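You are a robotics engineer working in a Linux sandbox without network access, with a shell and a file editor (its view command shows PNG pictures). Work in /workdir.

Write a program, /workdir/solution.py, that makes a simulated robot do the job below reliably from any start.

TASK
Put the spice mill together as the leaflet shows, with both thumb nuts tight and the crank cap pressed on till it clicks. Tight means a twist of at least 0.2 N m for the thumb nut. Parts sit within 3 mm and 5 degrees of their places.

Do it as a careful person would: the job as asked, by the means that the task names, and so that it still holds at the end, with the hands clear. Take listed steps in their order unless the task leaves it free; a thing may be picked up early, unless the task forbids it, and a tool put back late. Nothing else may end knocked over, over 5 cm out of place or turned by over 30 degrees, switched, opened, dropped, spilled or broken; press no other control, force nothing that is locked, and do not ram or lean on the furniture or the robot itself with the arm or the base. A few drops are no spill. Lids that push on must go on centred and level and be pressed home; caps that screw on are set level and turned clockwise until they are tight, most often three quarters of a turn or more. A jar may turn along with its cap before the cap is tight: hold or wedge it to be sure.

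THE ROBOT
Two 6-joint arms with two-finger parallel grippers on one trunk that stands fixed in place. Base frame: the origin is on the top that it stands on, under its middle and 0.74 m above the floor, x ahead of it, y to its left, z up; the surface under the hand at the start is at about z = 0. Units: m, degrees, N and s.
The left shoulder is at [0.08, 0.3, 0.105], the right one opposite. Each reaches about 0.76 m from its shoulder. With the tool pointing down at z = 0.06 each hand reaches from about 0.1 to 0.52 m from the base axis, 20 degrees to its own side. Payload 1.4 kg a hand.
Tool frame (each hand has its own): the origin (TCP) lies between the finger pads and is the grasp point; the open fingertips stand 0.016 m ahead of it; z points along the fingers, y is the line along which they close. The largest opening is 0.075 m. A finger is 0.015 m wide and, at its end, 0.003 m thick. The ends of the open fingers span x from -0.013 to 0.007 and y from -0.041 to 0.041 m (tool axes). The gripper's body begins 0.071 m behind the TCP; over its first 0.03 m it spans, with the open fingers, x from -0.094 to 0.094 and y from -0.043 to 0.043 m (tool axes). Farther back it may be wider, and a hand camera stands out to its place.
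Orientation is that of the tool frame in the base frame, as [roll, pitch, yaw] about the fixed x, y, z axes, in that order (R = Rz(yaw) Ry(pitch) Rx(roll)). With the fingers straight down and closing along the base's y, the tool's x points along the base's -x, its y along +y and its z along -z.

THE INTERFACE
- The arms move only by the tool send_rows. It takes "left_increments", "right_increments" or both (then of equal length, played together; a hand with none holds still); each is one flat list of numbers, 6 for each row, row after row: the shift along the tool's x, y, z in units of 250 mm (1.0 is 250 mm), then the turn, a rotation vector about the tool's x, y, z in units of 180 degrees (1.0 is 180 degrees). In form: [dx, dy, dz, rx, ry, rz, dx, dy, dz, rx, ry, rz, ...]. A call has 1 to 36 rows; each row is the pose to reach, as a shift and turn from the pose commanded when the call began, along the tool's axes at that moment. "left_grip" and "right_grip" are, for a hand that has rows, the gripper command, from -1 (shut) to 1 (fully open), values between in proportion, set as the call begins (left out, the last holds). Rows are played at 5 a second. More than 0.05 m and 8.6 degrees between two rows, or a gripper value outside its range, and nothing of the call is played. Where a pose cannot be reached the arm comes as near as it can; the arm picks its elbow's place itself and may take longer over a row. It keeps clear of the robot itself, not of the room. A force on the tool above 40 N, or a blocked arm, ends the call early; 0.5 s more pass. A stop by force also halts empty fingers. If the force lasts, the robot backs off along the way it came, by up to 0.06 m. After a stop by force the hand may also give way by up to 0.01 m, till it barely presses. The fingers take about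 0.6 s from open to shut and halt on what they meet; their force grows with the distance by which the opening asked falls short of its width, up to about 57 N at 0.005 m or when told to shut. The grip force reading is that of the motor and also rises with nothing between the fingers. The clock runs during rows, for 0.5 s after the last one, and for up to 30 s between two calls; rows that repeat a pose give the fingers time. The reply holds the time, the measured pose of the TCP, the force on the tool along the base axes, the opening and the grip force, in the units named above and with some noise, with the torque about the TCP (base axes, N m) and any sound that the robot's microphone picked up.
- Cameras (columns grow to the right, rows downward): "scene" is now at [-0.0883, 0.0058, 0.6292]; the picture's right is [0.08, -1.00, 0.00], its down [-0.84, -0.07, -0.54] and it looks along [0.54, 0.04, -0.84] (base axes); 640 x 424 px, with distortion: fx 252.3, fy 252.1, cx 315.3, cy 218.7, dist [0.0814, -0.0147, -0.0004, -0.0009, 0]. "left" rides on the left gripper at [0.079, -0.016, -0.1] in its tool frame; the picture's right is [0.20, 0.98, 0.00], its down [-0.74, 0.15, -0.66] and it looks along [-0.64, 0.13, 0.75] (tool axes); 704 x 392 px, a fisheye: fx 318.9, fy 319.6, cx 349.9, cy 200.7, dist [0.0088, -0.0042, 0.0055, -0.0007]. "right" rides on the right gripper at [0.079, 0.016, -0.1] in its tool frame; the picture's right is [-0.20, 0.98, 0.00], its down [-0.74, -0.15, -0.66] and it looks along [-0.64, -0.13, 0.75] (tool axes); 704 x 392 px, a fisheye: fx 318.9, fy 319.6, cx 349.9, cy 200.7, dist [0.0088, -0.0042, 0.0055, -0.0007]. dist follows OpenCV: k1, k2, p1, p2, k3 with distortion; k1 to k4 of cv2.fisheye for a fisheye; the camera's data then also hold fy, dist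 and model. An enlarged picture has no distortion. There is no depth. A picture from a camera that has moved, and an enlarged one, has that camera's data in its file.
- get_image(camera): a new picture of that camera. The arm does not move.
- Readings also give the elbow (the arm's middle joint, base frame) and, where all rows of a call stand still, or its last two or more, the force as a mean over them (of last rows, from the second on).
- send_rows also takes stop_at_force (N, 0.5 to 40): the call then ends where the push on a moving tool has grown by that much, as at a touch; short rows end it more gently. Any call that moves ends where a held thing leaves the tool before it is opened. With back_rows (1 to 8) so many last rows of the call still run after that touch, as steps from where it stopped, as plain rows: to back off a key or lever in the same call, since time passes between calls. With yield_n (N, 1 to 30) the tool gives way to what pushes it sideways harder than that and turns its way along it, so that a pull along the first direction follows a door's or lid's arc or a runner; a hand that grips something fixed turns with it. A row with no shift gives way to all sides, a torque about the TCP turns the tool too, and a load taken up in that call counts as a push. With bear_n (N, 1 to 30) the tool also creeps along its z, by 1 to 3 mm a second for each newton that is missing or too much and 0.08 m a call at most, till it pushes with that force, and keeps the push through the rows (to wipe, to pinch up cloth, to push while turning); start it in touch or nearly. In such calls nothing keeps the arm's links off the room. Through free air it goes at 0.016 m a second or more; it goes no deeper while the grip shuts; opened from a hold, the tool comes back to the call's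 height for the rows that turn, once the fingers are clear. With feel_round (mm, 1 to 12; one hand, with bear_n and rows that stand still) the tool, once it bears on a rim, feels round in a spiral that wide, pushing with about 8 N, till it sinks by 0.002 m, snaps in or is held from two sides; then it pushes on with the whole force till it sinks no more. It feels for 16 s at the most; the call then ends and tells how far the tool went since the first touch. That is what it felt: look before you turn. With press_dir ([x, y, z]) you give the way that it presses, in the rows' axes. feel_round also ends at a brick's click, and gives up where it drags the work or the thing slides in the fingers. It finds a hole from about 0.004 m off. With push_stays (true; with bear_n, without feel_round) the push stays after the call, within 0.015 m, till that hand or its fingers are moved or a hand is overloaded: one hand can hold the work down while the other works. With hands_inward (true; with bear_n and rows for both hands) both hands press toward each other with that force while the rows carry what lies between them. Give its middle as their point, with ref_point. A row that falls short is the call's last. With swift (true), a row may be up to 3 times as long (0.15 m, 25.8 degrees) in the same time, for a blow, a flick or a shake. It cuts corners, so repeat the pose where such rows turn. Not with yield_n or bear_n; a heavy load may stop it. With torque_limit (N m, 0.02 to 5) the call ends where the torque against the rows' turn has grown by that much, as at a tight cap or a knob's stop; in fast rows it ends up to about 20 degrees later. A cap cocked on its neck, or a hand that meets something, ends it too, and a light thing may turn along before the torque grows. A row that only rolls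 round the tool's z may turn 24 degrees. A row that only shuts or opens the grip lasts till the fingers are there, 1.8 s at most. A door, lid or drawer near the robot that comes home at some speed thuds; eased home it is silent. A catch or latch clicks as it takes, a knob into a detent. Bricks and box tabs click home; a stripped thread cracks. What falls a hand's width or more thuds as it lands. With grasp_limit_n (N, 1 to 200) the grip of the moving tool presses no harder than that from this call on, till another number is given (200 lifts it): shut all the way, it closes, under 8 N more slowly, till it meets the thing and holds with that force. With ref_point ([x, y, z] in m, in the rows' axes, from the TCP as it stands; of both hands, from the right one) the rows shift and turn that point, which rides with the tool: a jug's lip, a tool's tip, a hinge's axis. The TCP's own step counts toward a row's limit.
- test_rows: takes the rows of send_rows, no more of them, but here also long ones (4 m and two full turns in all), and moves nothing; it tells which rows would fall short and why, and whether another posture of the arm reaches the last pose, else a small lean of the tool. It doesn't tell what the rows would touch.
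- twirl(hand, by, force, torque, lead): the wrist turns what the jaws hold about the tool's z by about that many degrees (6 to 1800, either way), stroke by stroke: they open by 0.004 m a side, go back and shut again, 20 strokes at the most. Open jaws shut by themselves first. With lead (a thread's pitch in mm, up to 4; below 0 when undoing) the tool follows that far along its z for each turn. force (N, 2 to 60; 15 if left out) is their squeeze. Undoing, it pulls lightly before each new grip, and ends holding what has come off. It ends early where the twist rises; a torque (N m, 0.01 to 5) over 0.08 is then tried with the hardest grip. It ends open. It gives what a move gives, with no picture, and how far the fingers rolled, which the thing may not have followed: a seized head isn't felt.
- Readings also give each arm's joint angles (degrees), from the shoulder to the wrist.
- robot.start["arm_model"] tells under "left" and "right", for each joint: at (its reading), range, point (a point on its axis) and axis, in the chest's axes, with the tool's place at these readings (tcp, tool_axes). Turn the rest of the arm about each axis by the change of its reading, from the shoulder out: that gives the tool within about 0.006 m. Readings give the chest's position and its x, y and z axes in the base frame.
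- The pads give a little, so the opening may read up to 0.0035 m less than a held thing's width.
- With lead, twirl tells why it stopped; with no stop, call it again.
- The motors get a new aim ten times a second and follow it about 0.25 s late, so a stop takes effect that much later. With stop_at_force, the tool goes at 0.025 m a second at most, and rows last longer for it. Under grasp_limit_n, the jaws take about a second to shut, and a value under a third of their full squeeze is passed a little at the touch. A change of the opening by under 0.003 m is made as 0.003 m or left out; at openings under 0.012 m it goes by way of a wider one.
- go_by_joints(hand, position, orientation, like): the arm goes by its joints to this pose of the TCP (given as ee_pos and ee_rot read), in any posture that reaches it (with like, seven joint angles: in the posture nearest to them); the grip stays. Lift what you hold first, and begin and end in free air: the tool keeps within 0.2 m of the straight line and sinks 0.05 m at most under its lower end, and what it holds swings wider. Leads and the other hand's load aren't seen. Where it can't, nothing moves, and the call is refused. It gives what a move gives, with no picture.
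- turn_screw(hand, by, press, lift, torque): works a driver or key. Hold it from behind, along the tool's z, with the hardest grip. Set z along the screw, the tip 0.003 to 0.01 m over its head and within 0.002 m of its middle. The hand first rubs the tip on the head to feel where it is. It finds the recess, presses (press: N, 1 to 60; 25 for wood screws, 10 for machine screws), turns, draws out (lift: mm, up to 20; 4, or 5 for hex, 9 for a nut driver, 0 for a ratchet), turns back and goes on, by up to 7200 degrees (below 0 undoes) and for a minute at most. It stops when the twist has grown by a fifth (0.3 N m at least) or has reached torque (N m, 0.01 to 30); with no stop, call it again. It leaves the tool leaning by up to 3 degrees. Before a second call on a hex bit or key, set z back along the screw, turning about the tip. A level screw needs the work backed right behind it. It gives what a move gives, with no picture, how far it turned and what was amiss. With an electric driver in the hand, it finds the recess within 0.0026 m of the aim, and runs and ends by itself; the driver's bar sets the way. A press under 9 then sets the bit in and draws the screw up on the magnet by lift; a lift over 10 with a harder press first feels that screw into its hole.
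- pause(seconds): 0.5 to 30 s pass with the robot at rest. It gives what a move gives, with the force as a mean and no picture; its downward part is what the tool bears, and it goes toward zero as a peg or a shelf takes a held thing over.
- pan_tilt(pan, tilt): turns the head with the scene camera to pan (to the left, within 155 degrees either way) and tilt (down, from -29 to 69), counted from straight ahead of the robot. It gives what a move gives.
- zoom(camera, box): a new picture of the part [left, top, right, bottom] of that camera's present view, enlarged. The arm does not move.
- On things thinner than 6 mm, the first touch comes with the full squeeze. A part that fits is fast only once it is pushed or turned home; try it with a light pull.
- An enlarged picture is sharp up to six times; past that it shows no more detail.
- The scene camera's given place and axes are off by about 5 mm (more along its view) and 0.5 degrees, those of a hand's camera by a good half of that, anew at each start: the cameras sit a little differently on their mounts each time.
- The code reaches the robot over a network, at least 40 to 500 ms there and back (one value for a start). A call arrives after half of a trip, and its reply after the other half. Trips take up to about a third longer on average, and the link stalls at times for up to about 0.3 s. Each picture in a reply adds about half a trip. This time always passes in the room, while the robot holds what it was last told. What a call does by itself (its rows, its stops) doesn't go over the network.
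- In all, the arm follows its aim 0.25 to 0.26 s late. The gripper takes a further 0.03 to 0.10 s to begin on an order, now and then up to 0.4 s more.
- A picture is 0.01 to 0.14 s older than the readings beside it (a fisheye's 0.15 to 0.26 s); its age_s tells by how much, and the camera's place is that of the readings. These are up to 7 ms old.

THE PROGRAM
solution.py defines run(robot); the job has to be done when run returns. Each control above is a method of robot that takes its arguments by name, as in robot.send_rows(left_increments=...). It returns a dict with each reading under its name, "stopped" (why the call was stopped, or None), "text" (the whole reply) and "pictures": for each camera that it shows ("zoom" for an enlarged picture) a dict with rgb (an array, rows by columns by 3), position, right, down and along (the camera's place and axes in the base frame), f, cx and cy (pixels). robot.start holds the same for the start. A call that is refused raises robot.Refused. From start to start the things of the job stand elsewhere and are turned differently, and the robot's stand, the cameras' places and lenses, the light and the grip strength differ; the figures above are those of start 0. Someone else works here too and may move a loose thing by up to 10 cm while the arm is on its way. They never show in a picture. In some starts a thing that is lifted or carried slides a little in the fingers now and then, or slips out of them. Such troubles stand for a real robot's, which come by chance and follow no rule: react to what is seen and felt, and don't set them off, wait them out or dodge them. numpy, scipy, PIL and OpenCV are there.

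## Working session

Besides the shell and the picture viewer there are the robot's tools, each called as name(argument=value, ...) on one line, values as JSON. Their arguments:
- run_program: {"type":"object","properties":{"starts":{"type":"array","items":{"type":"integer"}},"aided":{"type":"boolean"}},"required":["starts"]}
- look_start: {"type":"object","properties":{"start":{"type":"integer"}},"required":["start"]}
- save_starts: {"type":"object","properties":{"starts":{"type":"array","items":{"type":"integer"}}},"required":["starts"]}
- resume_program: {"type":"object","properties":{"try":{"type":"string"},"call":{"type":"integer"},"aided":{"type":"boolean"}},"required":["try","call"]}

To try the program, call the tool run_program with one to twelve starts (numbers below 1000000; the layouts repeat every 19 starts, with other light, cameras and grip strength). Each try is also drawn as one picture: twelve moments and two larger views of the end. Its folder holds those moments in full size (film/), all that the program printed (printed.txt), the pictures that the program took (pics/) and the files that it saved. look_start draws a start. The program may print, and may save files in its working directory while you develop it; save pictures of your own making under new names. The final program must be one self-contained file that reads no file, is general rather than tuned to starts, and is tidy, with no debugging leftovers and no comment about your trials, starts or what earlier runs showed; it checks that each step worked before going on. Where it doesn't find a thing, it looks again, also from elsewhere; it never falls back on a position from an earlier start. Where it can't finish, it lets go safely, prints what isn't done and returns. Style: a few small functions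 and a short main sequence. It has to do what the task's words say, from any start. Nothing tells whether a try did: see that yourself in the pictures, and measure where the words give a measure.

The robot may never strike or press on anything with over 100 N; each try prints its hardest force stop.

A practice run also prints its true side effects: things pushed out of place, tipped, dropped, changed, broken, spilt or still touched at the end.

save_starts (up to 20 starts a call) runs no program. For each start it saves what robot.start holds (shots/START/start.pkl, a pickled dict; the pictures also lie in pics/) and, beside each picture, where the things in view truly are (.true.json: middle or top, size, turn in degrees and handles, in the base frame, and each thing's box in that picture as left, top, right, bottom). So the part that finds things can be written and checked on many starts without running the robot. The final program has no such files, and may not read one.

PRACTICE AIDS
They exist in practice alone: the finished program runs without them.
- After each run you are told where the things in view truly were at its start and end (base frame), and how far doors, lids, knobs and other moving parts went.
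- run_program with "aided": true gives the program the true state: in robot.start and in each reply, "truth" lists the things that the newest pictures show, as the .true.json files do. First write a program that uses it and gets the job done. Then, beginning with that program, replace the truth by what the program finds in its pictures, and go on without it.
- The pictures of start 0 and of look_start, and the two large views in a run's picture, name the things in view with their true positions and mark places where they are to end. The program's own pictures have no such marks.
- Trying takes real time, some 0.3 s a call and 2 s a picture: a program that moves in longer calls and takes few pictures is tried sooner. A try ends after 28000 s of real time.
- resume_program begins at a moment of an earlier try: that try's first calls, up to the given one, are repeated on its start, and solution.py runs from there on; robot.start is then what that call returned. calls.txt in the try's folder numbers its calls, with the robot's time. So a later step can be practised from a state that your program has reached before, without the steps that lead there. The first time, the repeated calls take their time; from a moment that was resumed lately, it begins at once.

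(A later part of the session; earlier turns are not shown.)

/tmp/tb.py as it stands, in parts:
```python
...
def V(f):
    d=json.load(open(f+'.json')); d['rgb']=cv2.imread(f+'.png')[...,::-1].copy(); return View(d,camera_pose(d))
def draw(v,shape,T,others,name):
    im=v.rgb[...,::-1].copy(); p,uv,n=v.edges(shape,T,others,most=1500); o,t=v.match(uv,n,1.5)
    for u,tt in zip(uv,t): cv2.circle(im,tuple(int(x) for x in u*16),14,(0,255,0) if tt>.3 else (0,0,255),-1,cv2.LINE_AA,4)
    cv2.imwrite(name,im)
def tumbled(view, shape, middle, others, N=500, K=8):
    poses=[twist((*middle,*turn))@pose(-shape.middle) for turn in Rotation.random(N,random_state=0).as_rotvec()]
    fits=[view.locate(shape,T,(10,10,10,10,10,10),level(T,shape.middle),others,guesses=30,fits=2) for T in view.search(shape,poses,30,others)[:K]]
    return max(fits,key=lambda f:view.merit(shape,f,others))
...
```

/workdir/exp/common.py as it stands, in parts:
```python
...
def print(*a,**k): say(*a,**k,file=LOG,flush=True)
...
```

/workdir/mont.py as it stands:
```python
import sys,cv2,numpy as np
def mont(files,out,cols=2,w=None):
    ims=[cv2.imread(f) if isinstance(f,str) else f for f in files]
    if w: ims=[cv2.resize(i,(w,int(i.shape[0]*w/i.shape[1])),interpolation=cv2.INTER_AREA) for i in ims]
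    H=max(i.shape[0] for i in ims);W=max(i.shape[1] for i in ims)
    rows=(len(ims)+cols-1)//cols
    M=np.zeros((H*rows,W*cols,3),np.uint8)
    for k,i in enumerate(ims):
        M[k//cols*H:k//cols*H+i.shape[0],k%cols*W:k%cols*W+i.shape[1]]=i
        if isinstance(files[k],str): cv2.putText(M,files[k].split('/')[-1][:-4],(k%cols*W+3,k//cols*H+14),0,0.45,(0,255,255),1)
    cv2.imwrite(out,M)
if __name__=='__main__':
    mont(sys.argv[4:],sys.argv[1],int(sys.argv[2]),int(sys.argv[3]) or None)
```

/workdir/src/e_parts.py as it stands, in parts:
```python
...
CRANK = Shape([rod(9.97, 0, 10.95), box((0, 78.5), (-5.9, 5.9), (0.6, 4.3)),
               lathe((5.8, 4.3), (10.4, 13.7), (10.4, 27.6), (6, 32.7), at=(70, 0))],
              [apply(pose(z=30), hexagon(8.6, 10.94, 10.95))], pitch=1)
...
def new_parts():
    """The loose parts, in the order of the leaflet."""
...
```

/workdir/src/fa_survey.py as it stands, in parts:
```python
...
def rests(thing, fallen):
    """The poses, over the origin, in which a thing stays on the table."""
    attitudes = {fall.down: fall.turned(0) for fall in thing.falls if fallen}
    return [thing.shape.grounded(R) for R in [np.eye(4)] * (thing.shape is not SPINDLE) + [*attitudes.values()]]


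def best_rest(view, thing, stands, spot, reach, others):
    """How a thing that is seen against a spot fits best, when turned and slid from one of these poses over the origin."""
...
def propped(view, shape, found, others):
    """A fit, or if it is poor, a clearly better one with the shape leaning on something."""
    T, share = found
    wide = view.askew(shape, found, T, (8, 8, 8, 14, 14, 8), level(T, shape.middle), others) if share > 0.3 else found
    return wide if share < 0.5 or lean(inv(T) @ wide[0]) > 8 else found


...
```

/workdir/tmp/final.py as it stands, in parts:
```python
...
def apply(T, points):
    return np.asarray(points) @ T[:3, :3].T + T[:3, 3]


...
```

run_program(starts=[110,121,122,123,124,125,126,127,128,129,130,131])

```text
start 110: the program ran to its end; ended at 1272 s after 762 calls; force stops 0; side effects: none; picture: runs/091_start110/film.png
truly, at the start (base frame, m): mill drawer middle [0.173, 0.141, 0.02], turned 9.0 degrees; ring burr middle [0.173, -0.045, 0.013], turned 109.0 degrees; burr spindle middle [0.304, 0.264, 0.063], turned -118.0 degrees; brass hopper middle [0.504, -0.332, 0.032], turned -55.0 degrees; mill crank middle [0.288, -0.394, 0.016], turned -95.0 degrees; thumb nut middle [0.441, -0.153, 0.009], turned 111.0 degrees; thumb nut middle [0.322, 0.083, 0.009], turned 169.0 degrees; crank cap middle [0.227, 0.04, 0.009], turned 77.0 degrees; spindle block middle [0.304, 0.264, 0.008], turned -118.0 degrees; leaflet middle [0.602, 0.211, 0.133], turned -94.0 degrees; wooden key middle [0.315, 0.711, 0.006], turned -87.0 degrees
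truly, at the end (base frame, m): mill drawer middle [0.29, -0.071, 0.029], turned -90.0 degrees; ring burr middle [0.325, -0.07, 0.073], turned 90.0 degrees; burr spindle middle [0.324, -0.07, 0.107], turned -151.0 degrees; brass hopper middle [0.324, -0.07, 0.106], turned -45.0 degrees; mill crank middle [0.324, -0.107, 0.157], turned -91.0 degrees; thumb nut middle [0.274, -0.019, 0.086], turned -136.0 degrees; thumb nut middle [0.376, -0.121, 0.086], turned 143.0 degrees; crank cap middle [0.324, -0.071, 0.162], turned 72.0 degrees; spindle block middle [0.302, 0.265, 0.008], turned -118.0 degrees; leaflet middle [0.602, 0.211, 0.133], turned -94.0 degrees
Mishap: the left arm was stopped (stopped in row 13 (left hand): the held thing left the tool; the commanded pose is now the measured one).
The mill is put together.

start 121: the program ran to its end; ended at 1461 s after 747 calls; force stops 0; side effects: none; picture: runs/091_start121/film.png
truly, at the start (base frame, m): mill drawer middle [0.358, 0.517, 0.02], turned -60.0 degrees; ring burr middle [0.424, 0.311, 0.013], turned 3.0 degrees; burr spindle middle [0.595, 0.216, 0.063], turned -119.0 degrees; brass hopper middle [0.358, 0.011, 0.032], turned 51.0 degrees; mill crank middle [0.241, 0.039, 0.016], turned -106.0 degrees; thumb nut middle [0.287, -0.119, 0.009], turned -146.0 degrees; thumb nut middle [0.063, 0.111, 0.009], turned 93.0 degrees; crank cap middle [0.554, 0.488, 0.009], turned 4.0 degrees; spindle block middle [0.595, 0.216, 0.008], turned -119.0 degrees; leaflet middle [0.715, 0.115, 0.133], turned -135.0 degrees
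truly, at the end (base frame, m): mill drawer middle [0.332, 0.205, 0.029], turned -135.0 degrees; ring burr middle [0.357, 0.18, 0.073], turned -15.0 degrees; burr spindle middle [0.356, 0.18, 0.107], turned -135.0 degrees; brass hopper middle [0.356, 0.181, 0.106], turned 90.0 degrees; mill crank middle [0.33, 0.155, 0.157], turned -136.0 degrees; thumb nut middle [0.357, 0.108, 0.086], turned -7.0 degrees; thumb nut middle [0.357, 0.252, 0.086], turned 139.0 degrees; crank cap middle [0.356, 0.18, 0.162], turned -90.0 degrees
The mill is put together.

start 122: the program ran to its end; ended at 1524 s after 928 calls; force stops 0; side effects: none; picture: runs/091_start122/film.png
truly, at the start (base frame, m): mill drawer middle [0.184, 0.11, 0.02], turned -54.0 degrees; ring burr middle [0.431, 0.322, 0.013], turned 168.0 degrees; burr spindle middle [0.298, 0.265, 0.063], turned -101.0 degrees; brass hopper middle [0.428, -0.26, 0.032], turned -120.0 degrees; mill crank middle [0.171, -0.165, 0.016], turned 54.0 degrees; thumb nut middle [0.314, -0.523, 0.009], turned 171.0 degrees; thumb nut middle [0.291, -0.266, 0.009], turned -116.0 degrees; crank cap middle [0.443, -0.088, 0.009], turned -58.0 degrees; spindle block middle [0.298, 0.265, 0.008], turned -101.0 degrees; leaflet middle [0.611, 0.21, 0.133], turned -88.0 degrees; wooden key middle [0.315, 0.711, 0.006], turned -87.0 degrees
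truly, at the end (base frame, m): mill drawer middle [0.29, -0.071, 0.029], turned -90.0 degrees; ring burr middle [0.325, -0.069, 0.073], turned 150.0 degrees; burr spindle middle [0.324, -0.07, 0.107], turned -151.0 degrees; brass hopper middle [0.324, -0.07, 0.106], turned -45.0 degrees; mill crank middle [0.323, -0.107, 0.157], turned -91.0 degrees; thumb nut middle [0.376, -0.121, 0.086], turned -149.0 degrees; thumb nut middle [0.274, -0.019, 0.086], turned 4.0 degrees; crank cap middle [0.324, -0.07, 0.162], turned 20.0 degrees; spindle block middle [0.298, 0.265, 0.008], turned -101.0 degrees
Mishap: the right arm was stopped (stopped in row 20 (right hand): the held thing left the tool; the commanded pose is now the measured one).
Mishap: the drawer is not where it was.
The mill is put together.

start 123: the program ran to its end; ended at 1200 s after 704 calls; force stops 0; side effects: none; picture: runs/091_start123/film.png
truly, at the start (base frame, m): mill drawer middle [0.146, 0.148, 0.02], turned 152.0 degrees; ring burr middle [0.25, 0.506, 0.013], turned -67.0 degrees; burr spindle middle [0.354, 0.456, 0.063], turned -109.0 degrees; brass hopper middle [0.391, -0.121, 0.032], turned 126.0 degrees; mill crank middle [0.12, -0.155, 0.016], turned -70.0 degrees; thumb nut middle [0.269, 0.043, 0.009], turned 103.0 degrees; thumb nut middle [0.467, 0.076, 0.009], turned 146.0 degrees; crank cap middle [0.328, 0.364, 0.009], turned 15.0 degrees; leaflet middle [0.573, 0.367, 0.133], turned -94.0 degrees; spindle block middle [0.354, 0.456, 0.008], turned -109.0 degrees
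truly, at the end (base frame, m): mill drawer middle [0.29, 0.179, 0.029], turned -90.0 degrees; ring burr middle [0.325, 0.18, 0.073], turned -90.0 degrees; burr spindle middle [0.324, 0.18, 0.107], turned 152.0 degrees; brass hopper middle [0.324, 0.18, 0.106], turned 135.0 degrees; mill crank middle [0.325, 0.143, 0.157], turned -88.0 degrees; thumb nut middle [0.274, 0.231, 0.086], turned -167.0 degrees; thumb nut middle [0.376, 0.129, 0.086], turned 177.0 degrees; crank cap middle [0.324, 0.179, 0.163], turned -30.0 degrees; leaflet middle [0.573, 0.367, 0.133], turned -94.0 degrees
The mill is put together.

start 124: the program ran to its end; ended at 1386 s after 828 calls; force stops 0; side effects: none; picture: runs/091_start124/film.png
truly, at the start (base frame, m): mill drawer middle [0.199, 0.334, 0.02], turned 164.0 degrees; ring burr middle [0.392, 0.195, 0.013], turned 88.0 degrees; burr spindle middle [0.222, 0.183, 0.063], turned -101.0 degrees; brass hopper middle [0.325, -0.164, 0.032], turned 97.0 degrees; mill crank middle [0.421, -0.029, 0.016], turned 20.0 degrees; thumb nut middle [0.04, -0.129, 0.009], turned 129.0 degrees; thumb nut middle [0.317, 0.153, 0.009], turned 171.0 degrees; crank cap middle [0.161, -0.024, 0.009], turned -63.0 degrees; leaflet middle [0.549, 0.296, 0.133], turned -86.0 degrees; spindle block middle [0.222, 0.183, 0.008], turned -101.0 degrees
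truly, at the end (base frame, m): mill drawer middle [0.24, 0.031, 0.029], turned -90.0 degrees; ring burr middle [0.275, 0.03, 0.073], turned 150.0 degrees; burr spindle middle [0.274, 0.029, 0.107], turned -148.0 degrees; brass hopper middle [0.274, 0.03, 0.106], turned 135.0 degrees; mill crank middle [0.276, -0.007, 0.157], turned -88.0 degrees; thumb nut middle [0.224, 0.081, 0.086], turned -47.0 degrees; thumb nut middle [0.326, -0.021, 0.086], turned -135.0 degrees; crank cap middle [0.274, 0.029, 0.163], turned 40.0 degrees; leaflet middle [0.549, 0.296, 0.133], turned -86.0 degrees; spindle block middle [0.221, 0.184, 0.008], turned -101.0 degrees
Mishap: the fingers do not get round the thumb nut.
The mill is put together.

start 125: the program ran to its end; ended at 1369 s after 869 calls; force stops 0; side effects: none; picture: runs/091_start125/film.png
truly, at the start (base frame, m): mill drawer middle [0.288, 0.325, 0.02], turned -160.0 degrees; ring burr middle [0.386, 0.376, 0.013], turned -60.0 degrees; burr spindle middle [0.323, 0.166, 0.063], turned -74.0 degrees; brass hopper middle [0.34, -0.263, 0.032], turned -87.0 degrees; mill crank middle [0.453, -0.108, 0.016], turned 116.0 degrees; thumb nut middle [0.145, -0.227, 0.009], turned -128.0 degrees; thumb nut middle [0.172, 0.004, 0.009], turned -141.0 degrees; crank cap middle [0.272, -0.162, 0.009], turned 39.0 degrees; leaflet middle [0.548, 0.289, 0.133], turned -94.0 degrees; spindle block middle [0.323, 0.166, 0.008], turned -74.0 degrees
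truly, at the end (base frame, m): mill drawer middle [0.29, -0.02, 0.029], turned -90.0 degrees; ring burr middle [0.325, -0.02, 0.073], turned -90.0 degrees; burr spindle middle [0.324, -0.02, 0.107], turned -90.0 degrees; brass hopper middle [0.324, -0.02, 0.106], turned -45.0 degrees; mill crank middle [0.324, -0.057, 0.157], turned -90.0 degrees; thumb nut middle [0.376, -0.071, 0.086], turned 116.0 degrees; thumb nut middle [0.274, 0.031, 0.086], turned -169.0 degrees; crank cap middle [0.324, -0.02, 0.162], turned 17.0 degrees; leaflet middle [0.548, 0.289, 0.133], turned -94.0 degrees; spindle block middle [0.323, 0.167, 0.008], turned -74.0 degrees
Mishap: the left arm was stopped (stopped in row 5 (left hand): the held thing left the tool; the commanded pose is now the measured one).
The mill is put together.

start 126: the program ran to its end; ended at 1574 s after 968 calls; force stops 0; side effects: none; picture: runs/091_start126/film.png
truly, at the start (base frame, m): mill drawer middle [0.2, 0.208, 0.02], turned -77.0 degrees; ring burr middle [0.391, 0.167, 0.013], turned 148.0 degrees; burr spindle middle [0.416, 0.271, 0.063], turned -96.0 degrees; brass hopper middle [0.562, -0.129, 0.032], turned -56.0 degrees; mill crank middle [0.272, -0.254, 0.016], turned 52.0 degrees; thumb nut middle [0.183, -0.07, 0.009], turned -55.0 degrees; thumb nut middle [0.451, -0.155, 0.009], turned -180.0 degrees; crank cap middle [0.341, -0.152, 0.009], turned 99.0 degrees; spindle block middle [0.416, 0.271, 0.008], turned -96.0 degrees; leaflet middle [0.586, 0.295, 0.133], turned -93.0 degrees
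truly, at the end (base frame, m): mill drawer middle [0.29, -0.019, 0.029], turned -90.0 degrees; ring burr middle [0.325, -0.019, 0.073], turned 90.0 degrees; burr spindle middle [0.325, -0.021, 0.107], turned -150.0 degrees; brass hopper middle [0.325, -0.021, 0.106], turned -45.0 degrees; mill crank middle [0.325, -0.058, 0.157], turned -90.0 degrees; thumb nut middle [0.274, 0.031, 0.086], turned -169.0 degrees; thumb nut middle [0.376, -0.071, 0.086], turned 80.0 degrees; crank cap middle [0.325, -0.022, 0.163], turned 75.0 degrees; spindle block middle [0.414, 0.271, 0.008], turned -96.0 degrees; leaflet middle [0.586, 0.295, 0.133], turned -93.0 degrees
Mishap: the left arm was stopped (stopped in row 13 (left hand): the held thing left the tool; the commanded pose is now the measured one).
The mill is put together.

start 127: the program ran to its end; ended at 1693 s after 1007 calls; force stops 0; side effects: none; picture: runs/091_start127/film.png
truly, at the start (base frame, m): mill drawer middle [0.21, 0.156, 0.02], turned 157.0 degrees; ring burr middle [0.314, 0.148, 0.013], turned -114.0 degrees; burr spindle middle [0.426, 0.208, 0.063], turned -59.0 degrees; brass hopper middle [0.516, -0.315, 0.032], turned -117.0 degrees; mill crank middle [0.338, -0.304, 0.016], turned 160.0 degrees; thumb nut middle [0.129, -0.044, 0.009], turned 159.0 degrees; thumb nut middle [0.389, -0.232, 0.009], turned 159.0 degrees; crank cap middle [0.354, 0.222, 0.009], turned 44.0 degrees; spindle block middle [0.426, 0.208, 0.008], turned -59.0 degrees; leaflet middle [0.617, 0.177, 0.133], turned -92.0 degrees
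truly, at the end (base frame, m): mill drawer middle [0.29, -0.019, 0.029], turned -90.0 degrees; ring burr middle [0.325, -0.02, 0.073], turned -150.0 degrees; burr spindle middle [0.324, -0.02, 0.107], turned -90.0 degrees; brass hopper middle [0.324, -0.02, 0.106], turned -45.0 degrees; mill crank middle [0.325, -0.057, 0.157], turned -90.0 degrees; thumb nut middle [0.274, 0.031, 0.086], turned 43.0 degrees; thumb nut middle [0.376, -0.071, 0.086], turned 165.0 degrees; crank cap middle [0.324, -0.02, 0.162], turned 16.0 degrees; spindle block middle [0.425, 0.208, 0.008], turned -59.0 degrees
Mishap: the right arm was stopped (stopped in row 9 (right hand): the held thing left the tool; the commanded pose is now the measured one).
Mishap: the left arm was stopped (stopped in row 5 (left hand): the held thing left the tool; the commanded pose is now the measured one).
Mishap: the right arm was stopped (stopped in row 5 (right hand): the held thing left the tool; the commanded pose is now the measured one).
The mill is put together.

start 128: the program ran to its end; ended at 1452 s after 852 calls; force stops 0; side effects: none; picture: runs/091_start128/film.png
truly, at the start (base frame, m): mill drawer middle [0.126, -0.058, 0.02], turned -30.0 degrees; ring burr middle [0.24, 0.163, 0.013], turned 7.0 degrees; burr spindle middle [0.38, 0.096, 0.063], turned -124.0 degrees; brass hopper middle [0.495, -0.263, 0.032], turned -109.0 degrees; mill crank middle [0.26, -0.382, 0.016], turned 83.0 degrees; thumb nut middle [0.464, -0.113, 0.009], turned 151.0 degrees; thumb nut middle [0.314, -0.471, 0.009], turned 89.0 degrees; crank cap middle [0.291, 0.179, 0.009], turned -86.0 degrees; spindle block middle [0.38, 0.096, 0.008], turned -124.0 degrees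; leaflet middle [0.605, 0.186, 0.133], turned -91.0 degrees; wooden key middle [0.315, 0.711, 0.006], turned -87.0 degrees
truly, at the end (base frame, m): mill drawer middle [0.29, -0.071, 0.029], turned -90.0 degrees; ring burr middle [0.325, -0.069, 0.073], turned -30.0 degrees; burr spindle middle [0.324, -0.071, 0.107], turned -150.0 degrees; brass hopper middle [0.324, -0.07, 0.106], turned -45.0 degrees; mill crank middle [0.324, -0.107, 0.157], turned -90.0 degrees; thumb nut middle [0.274, -0.019, 0.086], turned -53.0 degrees; thumb nut middle [0.376, -0.121, 0.086], turned 4.0 degrees; crank cap middle [0.324, -0.071, 0.163], turned -89.0 degrees
The mill is put together.

start 129: the program ran to its end; ended at 1579 s after 814 calls; force stops 0; side effects: none; picture: runs/091_start129/film.png
truly, at the start (base frame, m): mill drawer middle [0.173, 0.141, 0.02], turned 9.0 degrees; ring burr middle [0.173, -0.045, 0.013], turned 109.0 degrees; burr spindle middle [0.304, 0.264, 0.063], turned -118.0 degrees; brass hopper middle [0.504, -0.332, 0.032], turned -55.0 degrees; mill crank middle [0.288, -0.394, 0.016], turned -95.0 degrees; thumb nut middle [0.441, -0.153, 0.009], turned 111.0 degrees; thumb nut middle [0.322, 0.083, 0.009], turned 169.0 degrees; crank cap middle [0.227, 0.04, 0.009], turned 77.0 degrees; spindle block middle [0.304, 0.264, 0.008], turned -118.0 degrees; leaflet middle [0.602, 0.211, 0.133], turned -94.0 degrees; wooden key middle [0.315, 0.711, 0.006], turned -87.0 degrees
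truly, at the end (base frame, m): mill drawer middle [0.29, -0.071, 0.029], turned -90.0 degrees; ring burr middle [0.325, -0.07, 0.073], turned 90.0 degrees; burr spindle middle [0.324, -0.07, 0.107], turned -149.0 degrees; brass hopper middle [0.324, -0.07, 0.106], turned -45.0 degrees; mill crank middle [0.325, -0.106, 0.157], turned -89.0 degrees; thumb nut middle [0.274, -0.019, 0.086], turned -139.0 degrees; thumb nut middle [0.376, -0.121, 0.086], turned -21.0 degrees; crank cap middle [0.324, -0.071, 0.163], turned 73.0 degrees; spindle block middle [0.302, 0.264, 0.008], turned -118.0 degrees; leaflet middle [0.602, 0.211, 0.133], turned -94.0 degrees
Mishap: the right arm was stopped (stopped in row 23 (right hand): the held thing left the tool; the commanded pose is now the measured one).
Mishap: the right arm was stopped (stopped in row 4 (right hand): the held thing left the tool; the commanded pose is now the measured one).
The mill is put together.

start 130: the program ran to its end; ended at 1925 s after 882 calls; force stops 0; side effects: none; picture: runs/091_start130/film.png
truly, at the start (base frame, m): mill drawer middle [0.256, 0.276, 0.02], turned 70.0 degrees; ring burr middle [0.171, -0.093, 0.013], turned 98.0 degrees; burr spindle middle [0.408, 0.189, 0.063], turned -101.0 degrees; brass hopper middle [0.434, -0.046, 0.032], turned -94.0 degrees; mill crank middle [0.261, -0.184, 0.016], turned 168.0 degrees; thumb nut middle [0.181, -0.399, 0.009], turned 149.0 degrees; thumb nut middle [0.266, -0.365, 0.009], turned -100.0 degrees; crank cap middle [0.415, -0.266, 0.009], turned -17.0 degrees; spindle block middle [0.408, 0.189, 0.008], turned -101.0 degrees; leaflet middle [0.607, 0.207, 0.133], turned -96.0 degrees; wooden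 key middle [0.315, 0.711, 0.006], turned -87.0 degrees
truly, at the end (base frame, m): mill drawer middle [0.29, -0.07, 0.029], turned -90.0 degrees; ring burr middle [0.325, -0.07, 0.073], turned 90.0 degrees; burr spindle middle [0.325, -0.07, 0.107], turned -146.0 degrees; brass hopper middle [0.325, -0.07, 0.106], turned -45.0 degrees; mill crank middle [0.49, 0.161, 0.011], turned -90.0 degrees; thumb nut middle [0.274, -0.019, 0.086], turned -96.0 degrees; thumb nut middle [0.376, -0.121, 0.086], turned -146.0 degrees; crank cap middle [0.415, -0.266, 0.009], turned -17.0 degrees; spindle block middle [0.404, 0.19, 0.008], turned -100.0 degrees; leaflet middle [0.607, 0.207, 0.133], turned -96.0 degrees
Mishap: the right arm was stopped (stopped in row 21 (right hand): the held thing left the tool; the commanded pose is now the measured one).
Mishap: the crank is not in the fingers.
Mishap: the crank is not where it was.
Mishap: the crank is not where it was.
Mishap: no hand can take the crank.
Mishap: no hand can take the crank.
Mishap: no hand can take the crank.
Mishap: no hand can take the crank.
Mishap: no hand can take the crank.
Not done: fit the crank, fit the crank cap, point the crank.

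start 131: the program ran to its end; ended at 1380 s after 833 calls; force stops 0; side effects: none; picture: runs/091_start131/film.png
truly, at the start (base frame, m): mill drawer middle [0.213, 0.361, 0.02], turned -49.0 degrees; ring burr middle [0.162, 0.498, 0.013], turned -9.0 degrees; burr spindle middle [0.373, 0.367, 0.063], turned -98.0 degrees; brass hopper middle [0.188, -0.06, 0.032], turned 159.0 degrees; mill crank middle [0.153, 0.105, 0.016], turned -40.0 degrees; thumb nut middle [0.196, 0.183, 0.009], turned 143.0 degrees; thumb nut middle [0.532, 0.195, 0.009], turned -154.0 degrees; crank cap middle [0.437, 0.157, 0.009], turned -8.0 degrees; spindle block middle [0.373, 0.367, 0.008], turned -98.0 degrees; leaflet middle [0.58, 0.464, 0.133], turned -84.0 degrees
truly, at the end (base frame, m): mill drawer middle [0.29, 0.179, 0.029], turned -90.0 degrees; ring burr middle [0.324, 0.18, 0.073], turned -90.0 degrees; burr spindle middle [0.324, 0.18, 0.107], turned -148.0 degrees; brass hopper middle [0.324, 0.18, 0.106], turned 135.0 degrees; mill crank middle [0.325, 0.143, 0.157], turned -88.0 degrees; thumb nut middle [0.274, 0.231, 0.086], turned -73.0 degrees; thumb nut middle [0.376, 0.129, 0.086], turned 178.0 degrees; crank cap middle [0.324, 0.179, 0.162], turned -67.0 degrees; spindle block middle [0.372, 0.367, 0.008], turned -98.0 degrees
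The mill is put together.
```

```bash
cd /workdir && cp solution.py old/final_091.py; rm -rf old/src_091; cp -r src old/src_091; P=runs/091_start130/pics; grep go_by runs/091_start130/calls.txt | tr '\n' ';' | cut -c1-400; echo; ls $P | grep png | sort -V | tail -110 | tr '\n' ' ' | sed 's/\.png//g; s/_zoom/z/g'
```

```text
5 11.0 s go_by_joints;9 18.0 s go_by_joints;709 1366.0 s go_by_joints;711 1371.8 s go_by_joints;736 1438.5 s go_by_joints;738 1444.0 s go_by_joints;798 1674.0 s go_by_joints;800 1679.5 s go_by_joints;860 1892.9 s go_by_joints;861 1894.0 s go_by_joints;869 1911.6 s go_by_joints;870 1912.7 s go_by_joints;872 1914.5 s go_by_joints;873 1915.7 s go_by_joints;875 1917.5 s go_by_joints;876 1918.7 s go_by

656z 662z 664z 670z 672z 679z 681z 687z 689z 695z 697z 703z 705z 711z 713z 720z 722z 728z 730z 736z 738z 740z 744z 745z 747_scene 749z 751z 759z 767_scene 768_scene 769z 771z 774z 776z 794_scene 795_scene 796z 798z 800z 802z 805_right 806z 808_right 810_right 811z 812z 813z 816_left 817z 818z 822_right 823z 824z 825z 828_left 830_left 833_right 834z 837_left 840_right 842z 843z 844z 846z 847z 848z 850z 853z 858_scene 859_scene 860z 862z 864z 866z 868_left 869z 872_right 874_right 875z 876z 877z 880_left 881z 882z 885_right 886z 887z 888z 892_left 894_left 897_right 898z 901_left 904_right 906z 907z 908z 909z 910z 911z 914z 916z 921_scene 922_scene 923z 925z 930_scene 933_scene 936_scene 939_scene 
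```

```bash
cd /workdir && P=runs/091_start130/pics; python3 mont.py /tmp/m.png 4 380 $P/747_scene.png $P/768_scene.png $P/769_zoom.png $P/771_zoom.png $P/776_zoom.png $P/795_scene.png $P/796_zoom.png $P/843_zoom.png $P/850_zoom.png $P/853_zoom.png $P/907_zoom.png $P/914_zoom.png $P/916_zoom.png $P/922_scene.png $P/923_zoom.png $P/925_zoom.png
```

```text
(no output)
```

View /tmp/m.png

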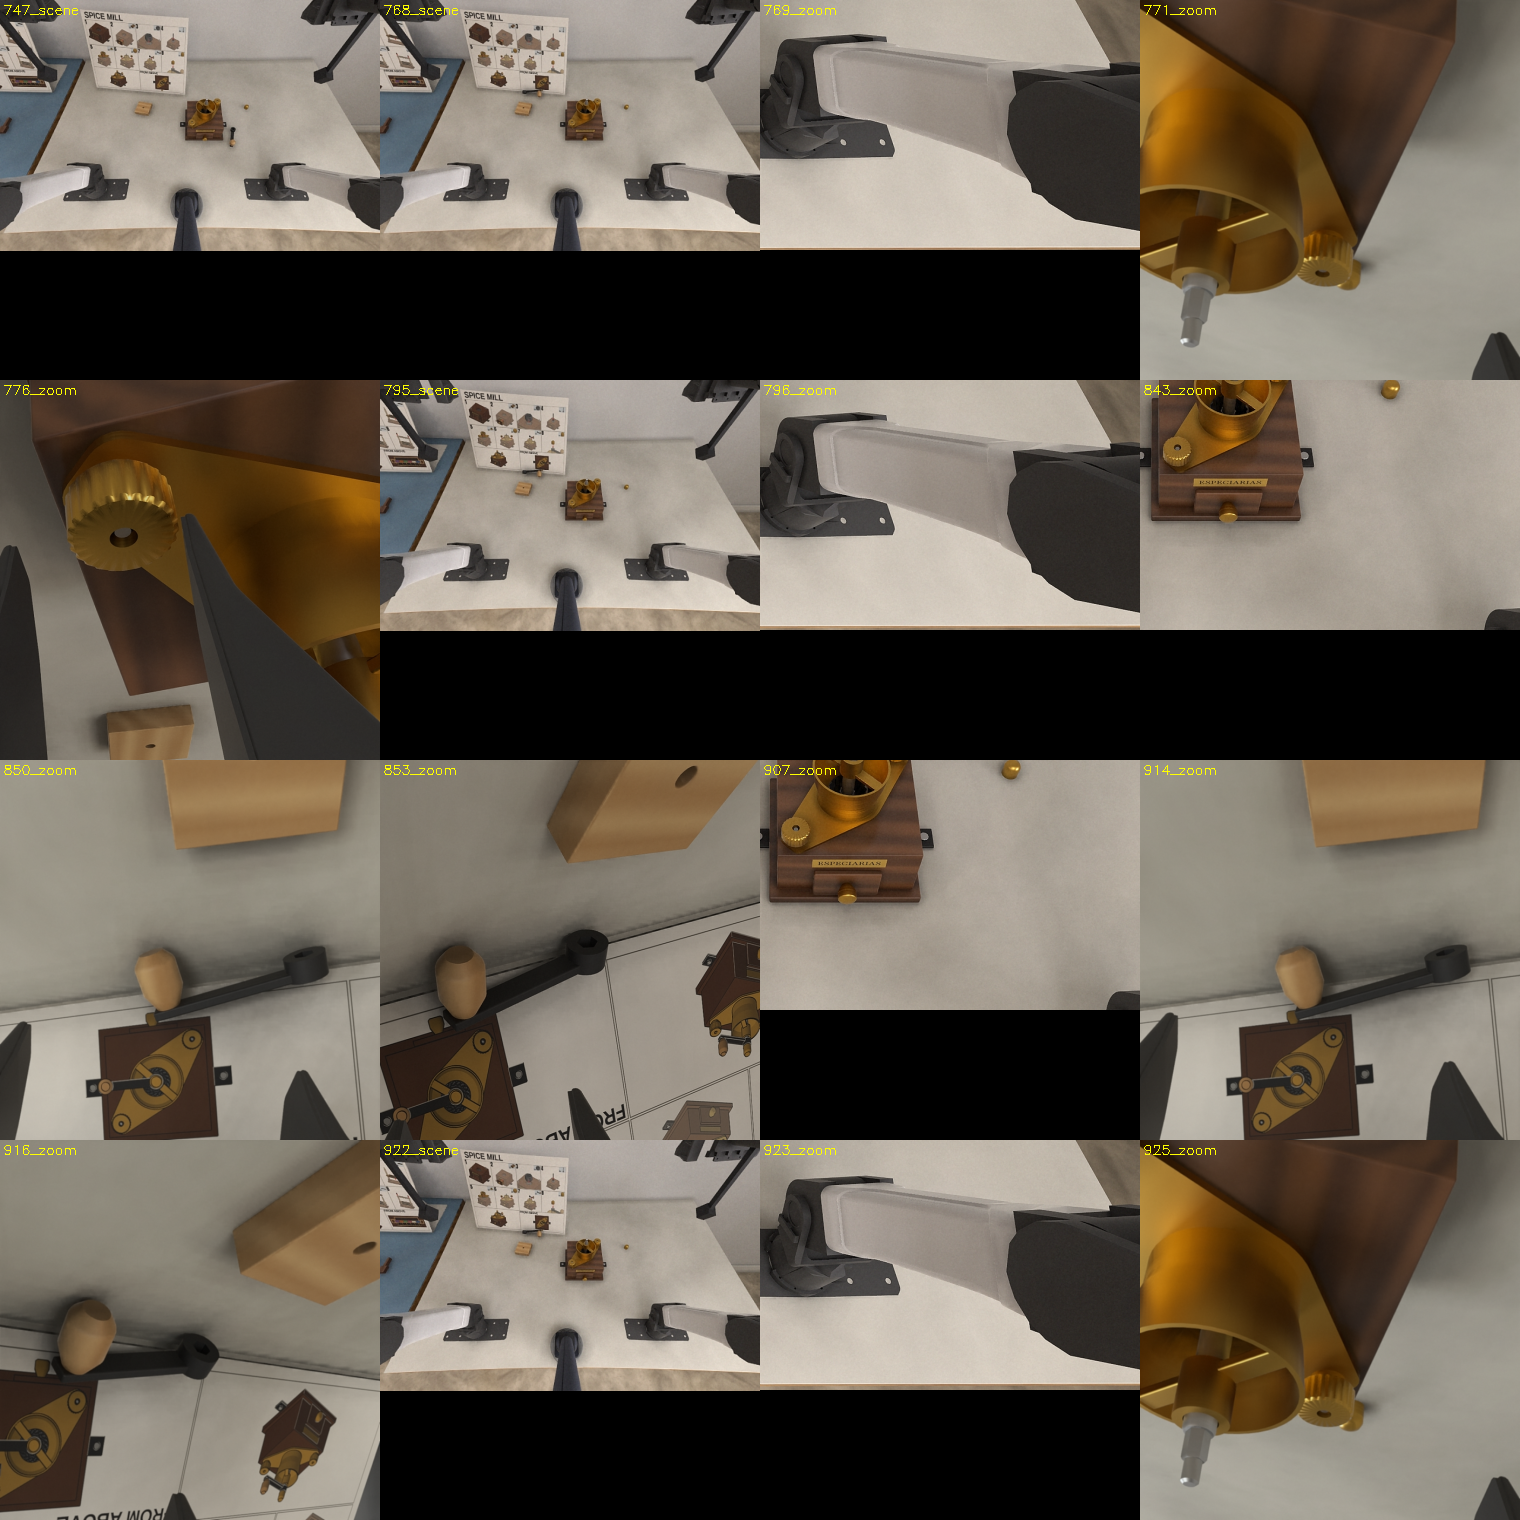

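```bash
cd /workdir && cat > /tmp/tc.py <<'E'
import sys; sys.path.insert(0,'/tmp')
from tb import *
P='runs/091_start130/pics/'
def ray_mid(v,uv,z=0.012):
    d=v.T[:3,:3]@np.array([(uv[0]-v.data['cx'])/v.f,(uv[1]-v.data['cy'])/v.f,1]); return v.eye+d*(z-v.eye[2])/d[2]
crank=new_parts()[6]; crank.lost_at=np.zeros(3)
import multiprocessing as mp
def job(a):
    n,uv=a; v=V(P+f'{n}_zoom'); mid=ray_mid(v,np.array(uv)*v.size[0]/380)
    T,s=best_rest(v,crank,rests(crank,True),mid*(1,1,1),15,[]); T,s=propped(v,CRANK,(T,s),[])
    draw(v,CRANK,T,[],f'/tmp/c_{n}a.png'); o=f'{n} rest {s:.2f} {(-T[2,:3]).round(2)} {apply(T,CRANK.middle).round(3)}'
    T,s=tumbled(v,CRANK,mid,[]); draw(v,CRANK,T,[],f'/tmp/c_{n}b.png')
    return o+f' | tumbled {s:.2f} {(-T[2,:3]).round(2)} {apply(T,CRANK.middle).round(3)}'
with mp.Pool(4) as p:
    for r in p.map(job,[(850,(225,225)),(853,(140,215)),(914,(230,225)),(916,(135,205))]): print(r)
E
python3 /tmp/tc.py; python3 mont.py /tmp/m.png 4 380 /tmp/c_*a.png /tmp/c_*b.png
```

```text
850 rest 0.53 [ 0.03  0.97 -0.26] [0.517 0.158 0.014] | tumbled 0.66 [-0.55 -0.51 -0.66] [0.513 0.131 0.035]
853 rest 0.54 [ 0.07 -0.95 -0.31] [0.533 0.185 0.013] | tumbled 0.63 [ 0.41 -0.13 -0.9 ] [0.524 0.176 0.024]
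914 rest 0.55 [ 0.01  0.95 -0.31] [0.523 0.155 0.015] | tumbled 0.67 [-0.59 -0.47 -0.66] [0.512 0.134 0.035]
916 rest 0.45 [ 0.05 -0.96 -0.27] [0.503 0.144 0.013] | tumbled 0.60 [0.29 0.32 0.9 ] [0.496 0.117 0.012]
```

View /tmp/m.png

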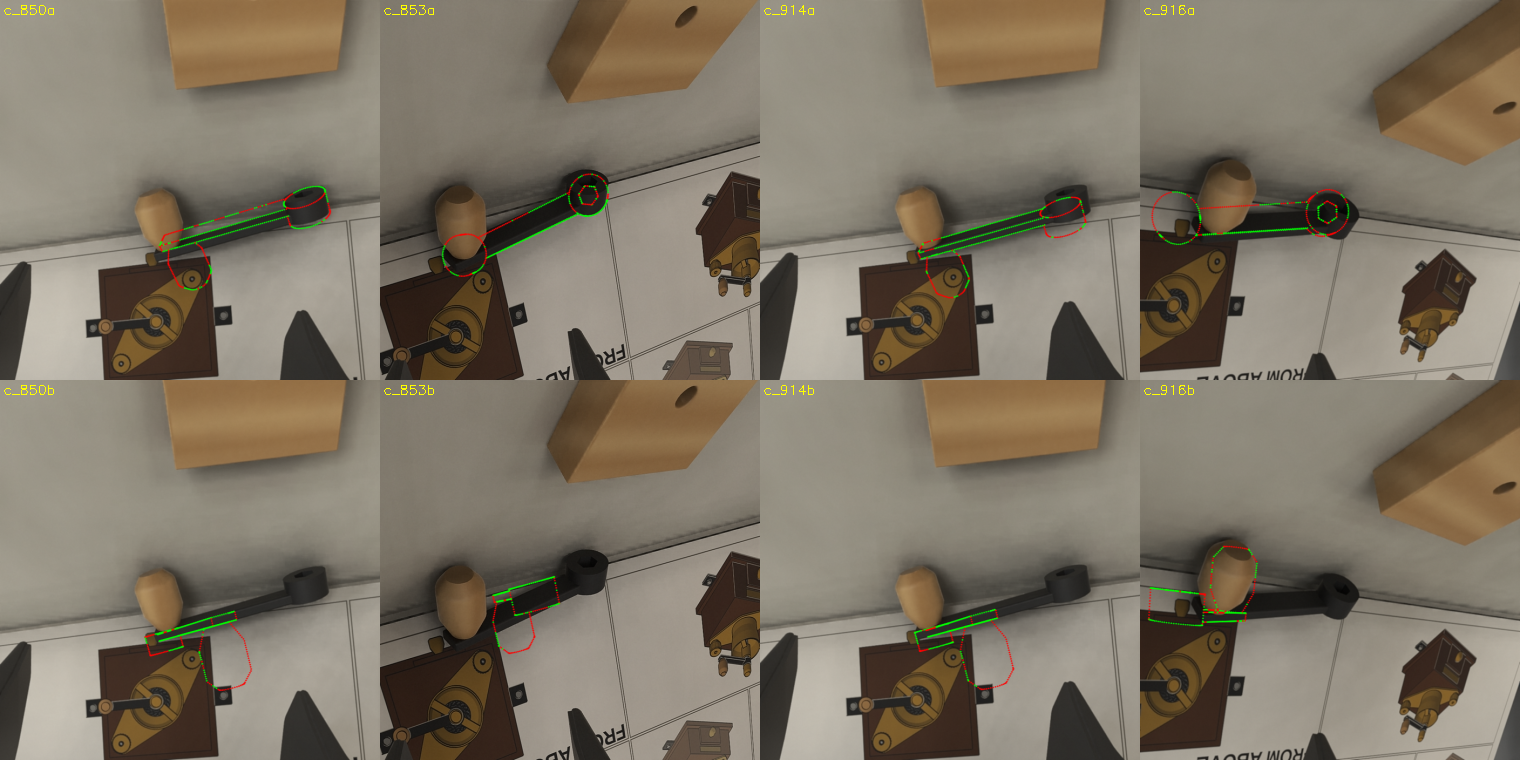

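```bash
cd /workdir && cmp solution.py old/final_091.py && echo "same as last run" && python3 -m py_compile solution.py && wc -l solution.py && grep -nE "open\(|np\.load|pickle|imread|imwrite|truth|TODO|debug|DEBUG|start [0-9]+" solution.py | head -20; ls -d */ | head -40
```

```text
same as last run
1934 solution.py
__pycache__/
exp/
old/
pics/
runs/
shots/
src/
start0/
tmp/
```

```bash
cd /workdir && grep -niE "trial|earlier run|practice|sweep|seen in|start [0-9]|starts " solution.py | head; echo ---; grep -nE "^import|^from" solution.py; echo ---; grep -n "print(" solution.py; echo ---; tail -60 solution.py; ls runs | tail -15
```

```text
538:        starts = self.search(shape, poses, reach, others, flat=doubt[2] == 0)[:fits] + [prior]
554:        starts = self.search(shape, [found[0] @ pose(z=turn) for turn in range(-39, 40, 3)], 2, others)[:3]
606:    starts = view.search(shape, poses, reach, others, flat=True)[:5]
642:    starts = view.search(shape, poses, 30, others)[:8]
1279:                      for arm, offset, views in zip(self.arms, (x[:6], x[6:12]), samples) for q, seen in views]
1499:    starts = [T for match, other, T in lies(part) if other is fall and match > best - 0.01]
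---
4:from which each hand learns where it truly is. Each step is checked, and begun anew after a mishap.
7:import contextlib
8:import dataclasses
9:import functools
10:import itertools
11:import math
13:import cv2
14:import numpy as np
15:from scipy.ndimage import grey_erosion, grey_opening
16:from scipy.optimize import least_squares
17:from scipy.spatial import ConvexHull
18:from scipy.spatial.transform import Rotation
---
1919:            print(f"Mishap: {trouble}.")
1934:    print("Not done: " + ", ".join(step[0] for step in steps) + "." if steps else "The mill is put together.")
---
        arm.glide(seat @ tool, step=4)
        bench.sight(arm)
        arm.settle(seat @ tool, (0, 0, 0.01), (0.7, 0.7, 1.5, 1.5, 1.5, 3))
        arm.grip(18, grasp_limit_n=8)
        arm.grip(60)
        arm.glide(standoff(CRANK, seat, tool, 10))
    raise Trouble("the crank does not point as the leaflet shows")


# ---------------------------------------------------------------- the job

TRIES = 9


def get_ready(bench):
    for arm in bench.arms:
        arm.wake()
    bench.find_mill()
    bench.find_leaflet()
    bench.survey()
    bench.calibrate()


def install(bench, part, fit):
    """Looks at what stands where by now, and fits the next part."""
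    bench.update()
    fit(bench, part)
    part.fitted = True


def withdraw(bench):
    bench.rest(*bench.arms)


def persist(bench, action, *things):
    """Does an action, and after a mishap begins it anew; tells whether it worked in the end."""
    for arm in bench.arms:
        arm.mishaps.clear()
    for _ in range(TRIES):
        try:
            free_hands(bench)
            action(bench, *things)
            return True
        except Exception as trouble:
            print(f"Mishap: {trouble}.")
            for arm in bench.arms:
                arm.mishaps.append(arm.q)
                arm.sure = False
    return False


def run(robot):
    bench = Bench(robot)
    fits = (fit_drawer, fit_ring, fit_spindle, fit_hopper, fit_nut, fit_nut, fit_crank, fit_cap)
    steps = [("find the mill", get_ready), *[(f"fit the {part.name}", install, part, fit) for part, fit in zip(bench.parts, fits)],
             ("point the crank", point_crank)]
    while steps and persist(bench, *steps[0][1:]):
        steps.pop(0)
    persist(bench, withdraw)
    print("Not done: " + ", ".join(step[0] for step in steps) + "." if steps else "The mill is put together.")
090_start118
090_start119
090_start120
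091_start110
091_start121
091_start122
091_start123
091_start124
091_start125
091_start126
091_start127
091_start128
091_start129
091_start130
091_start131
```

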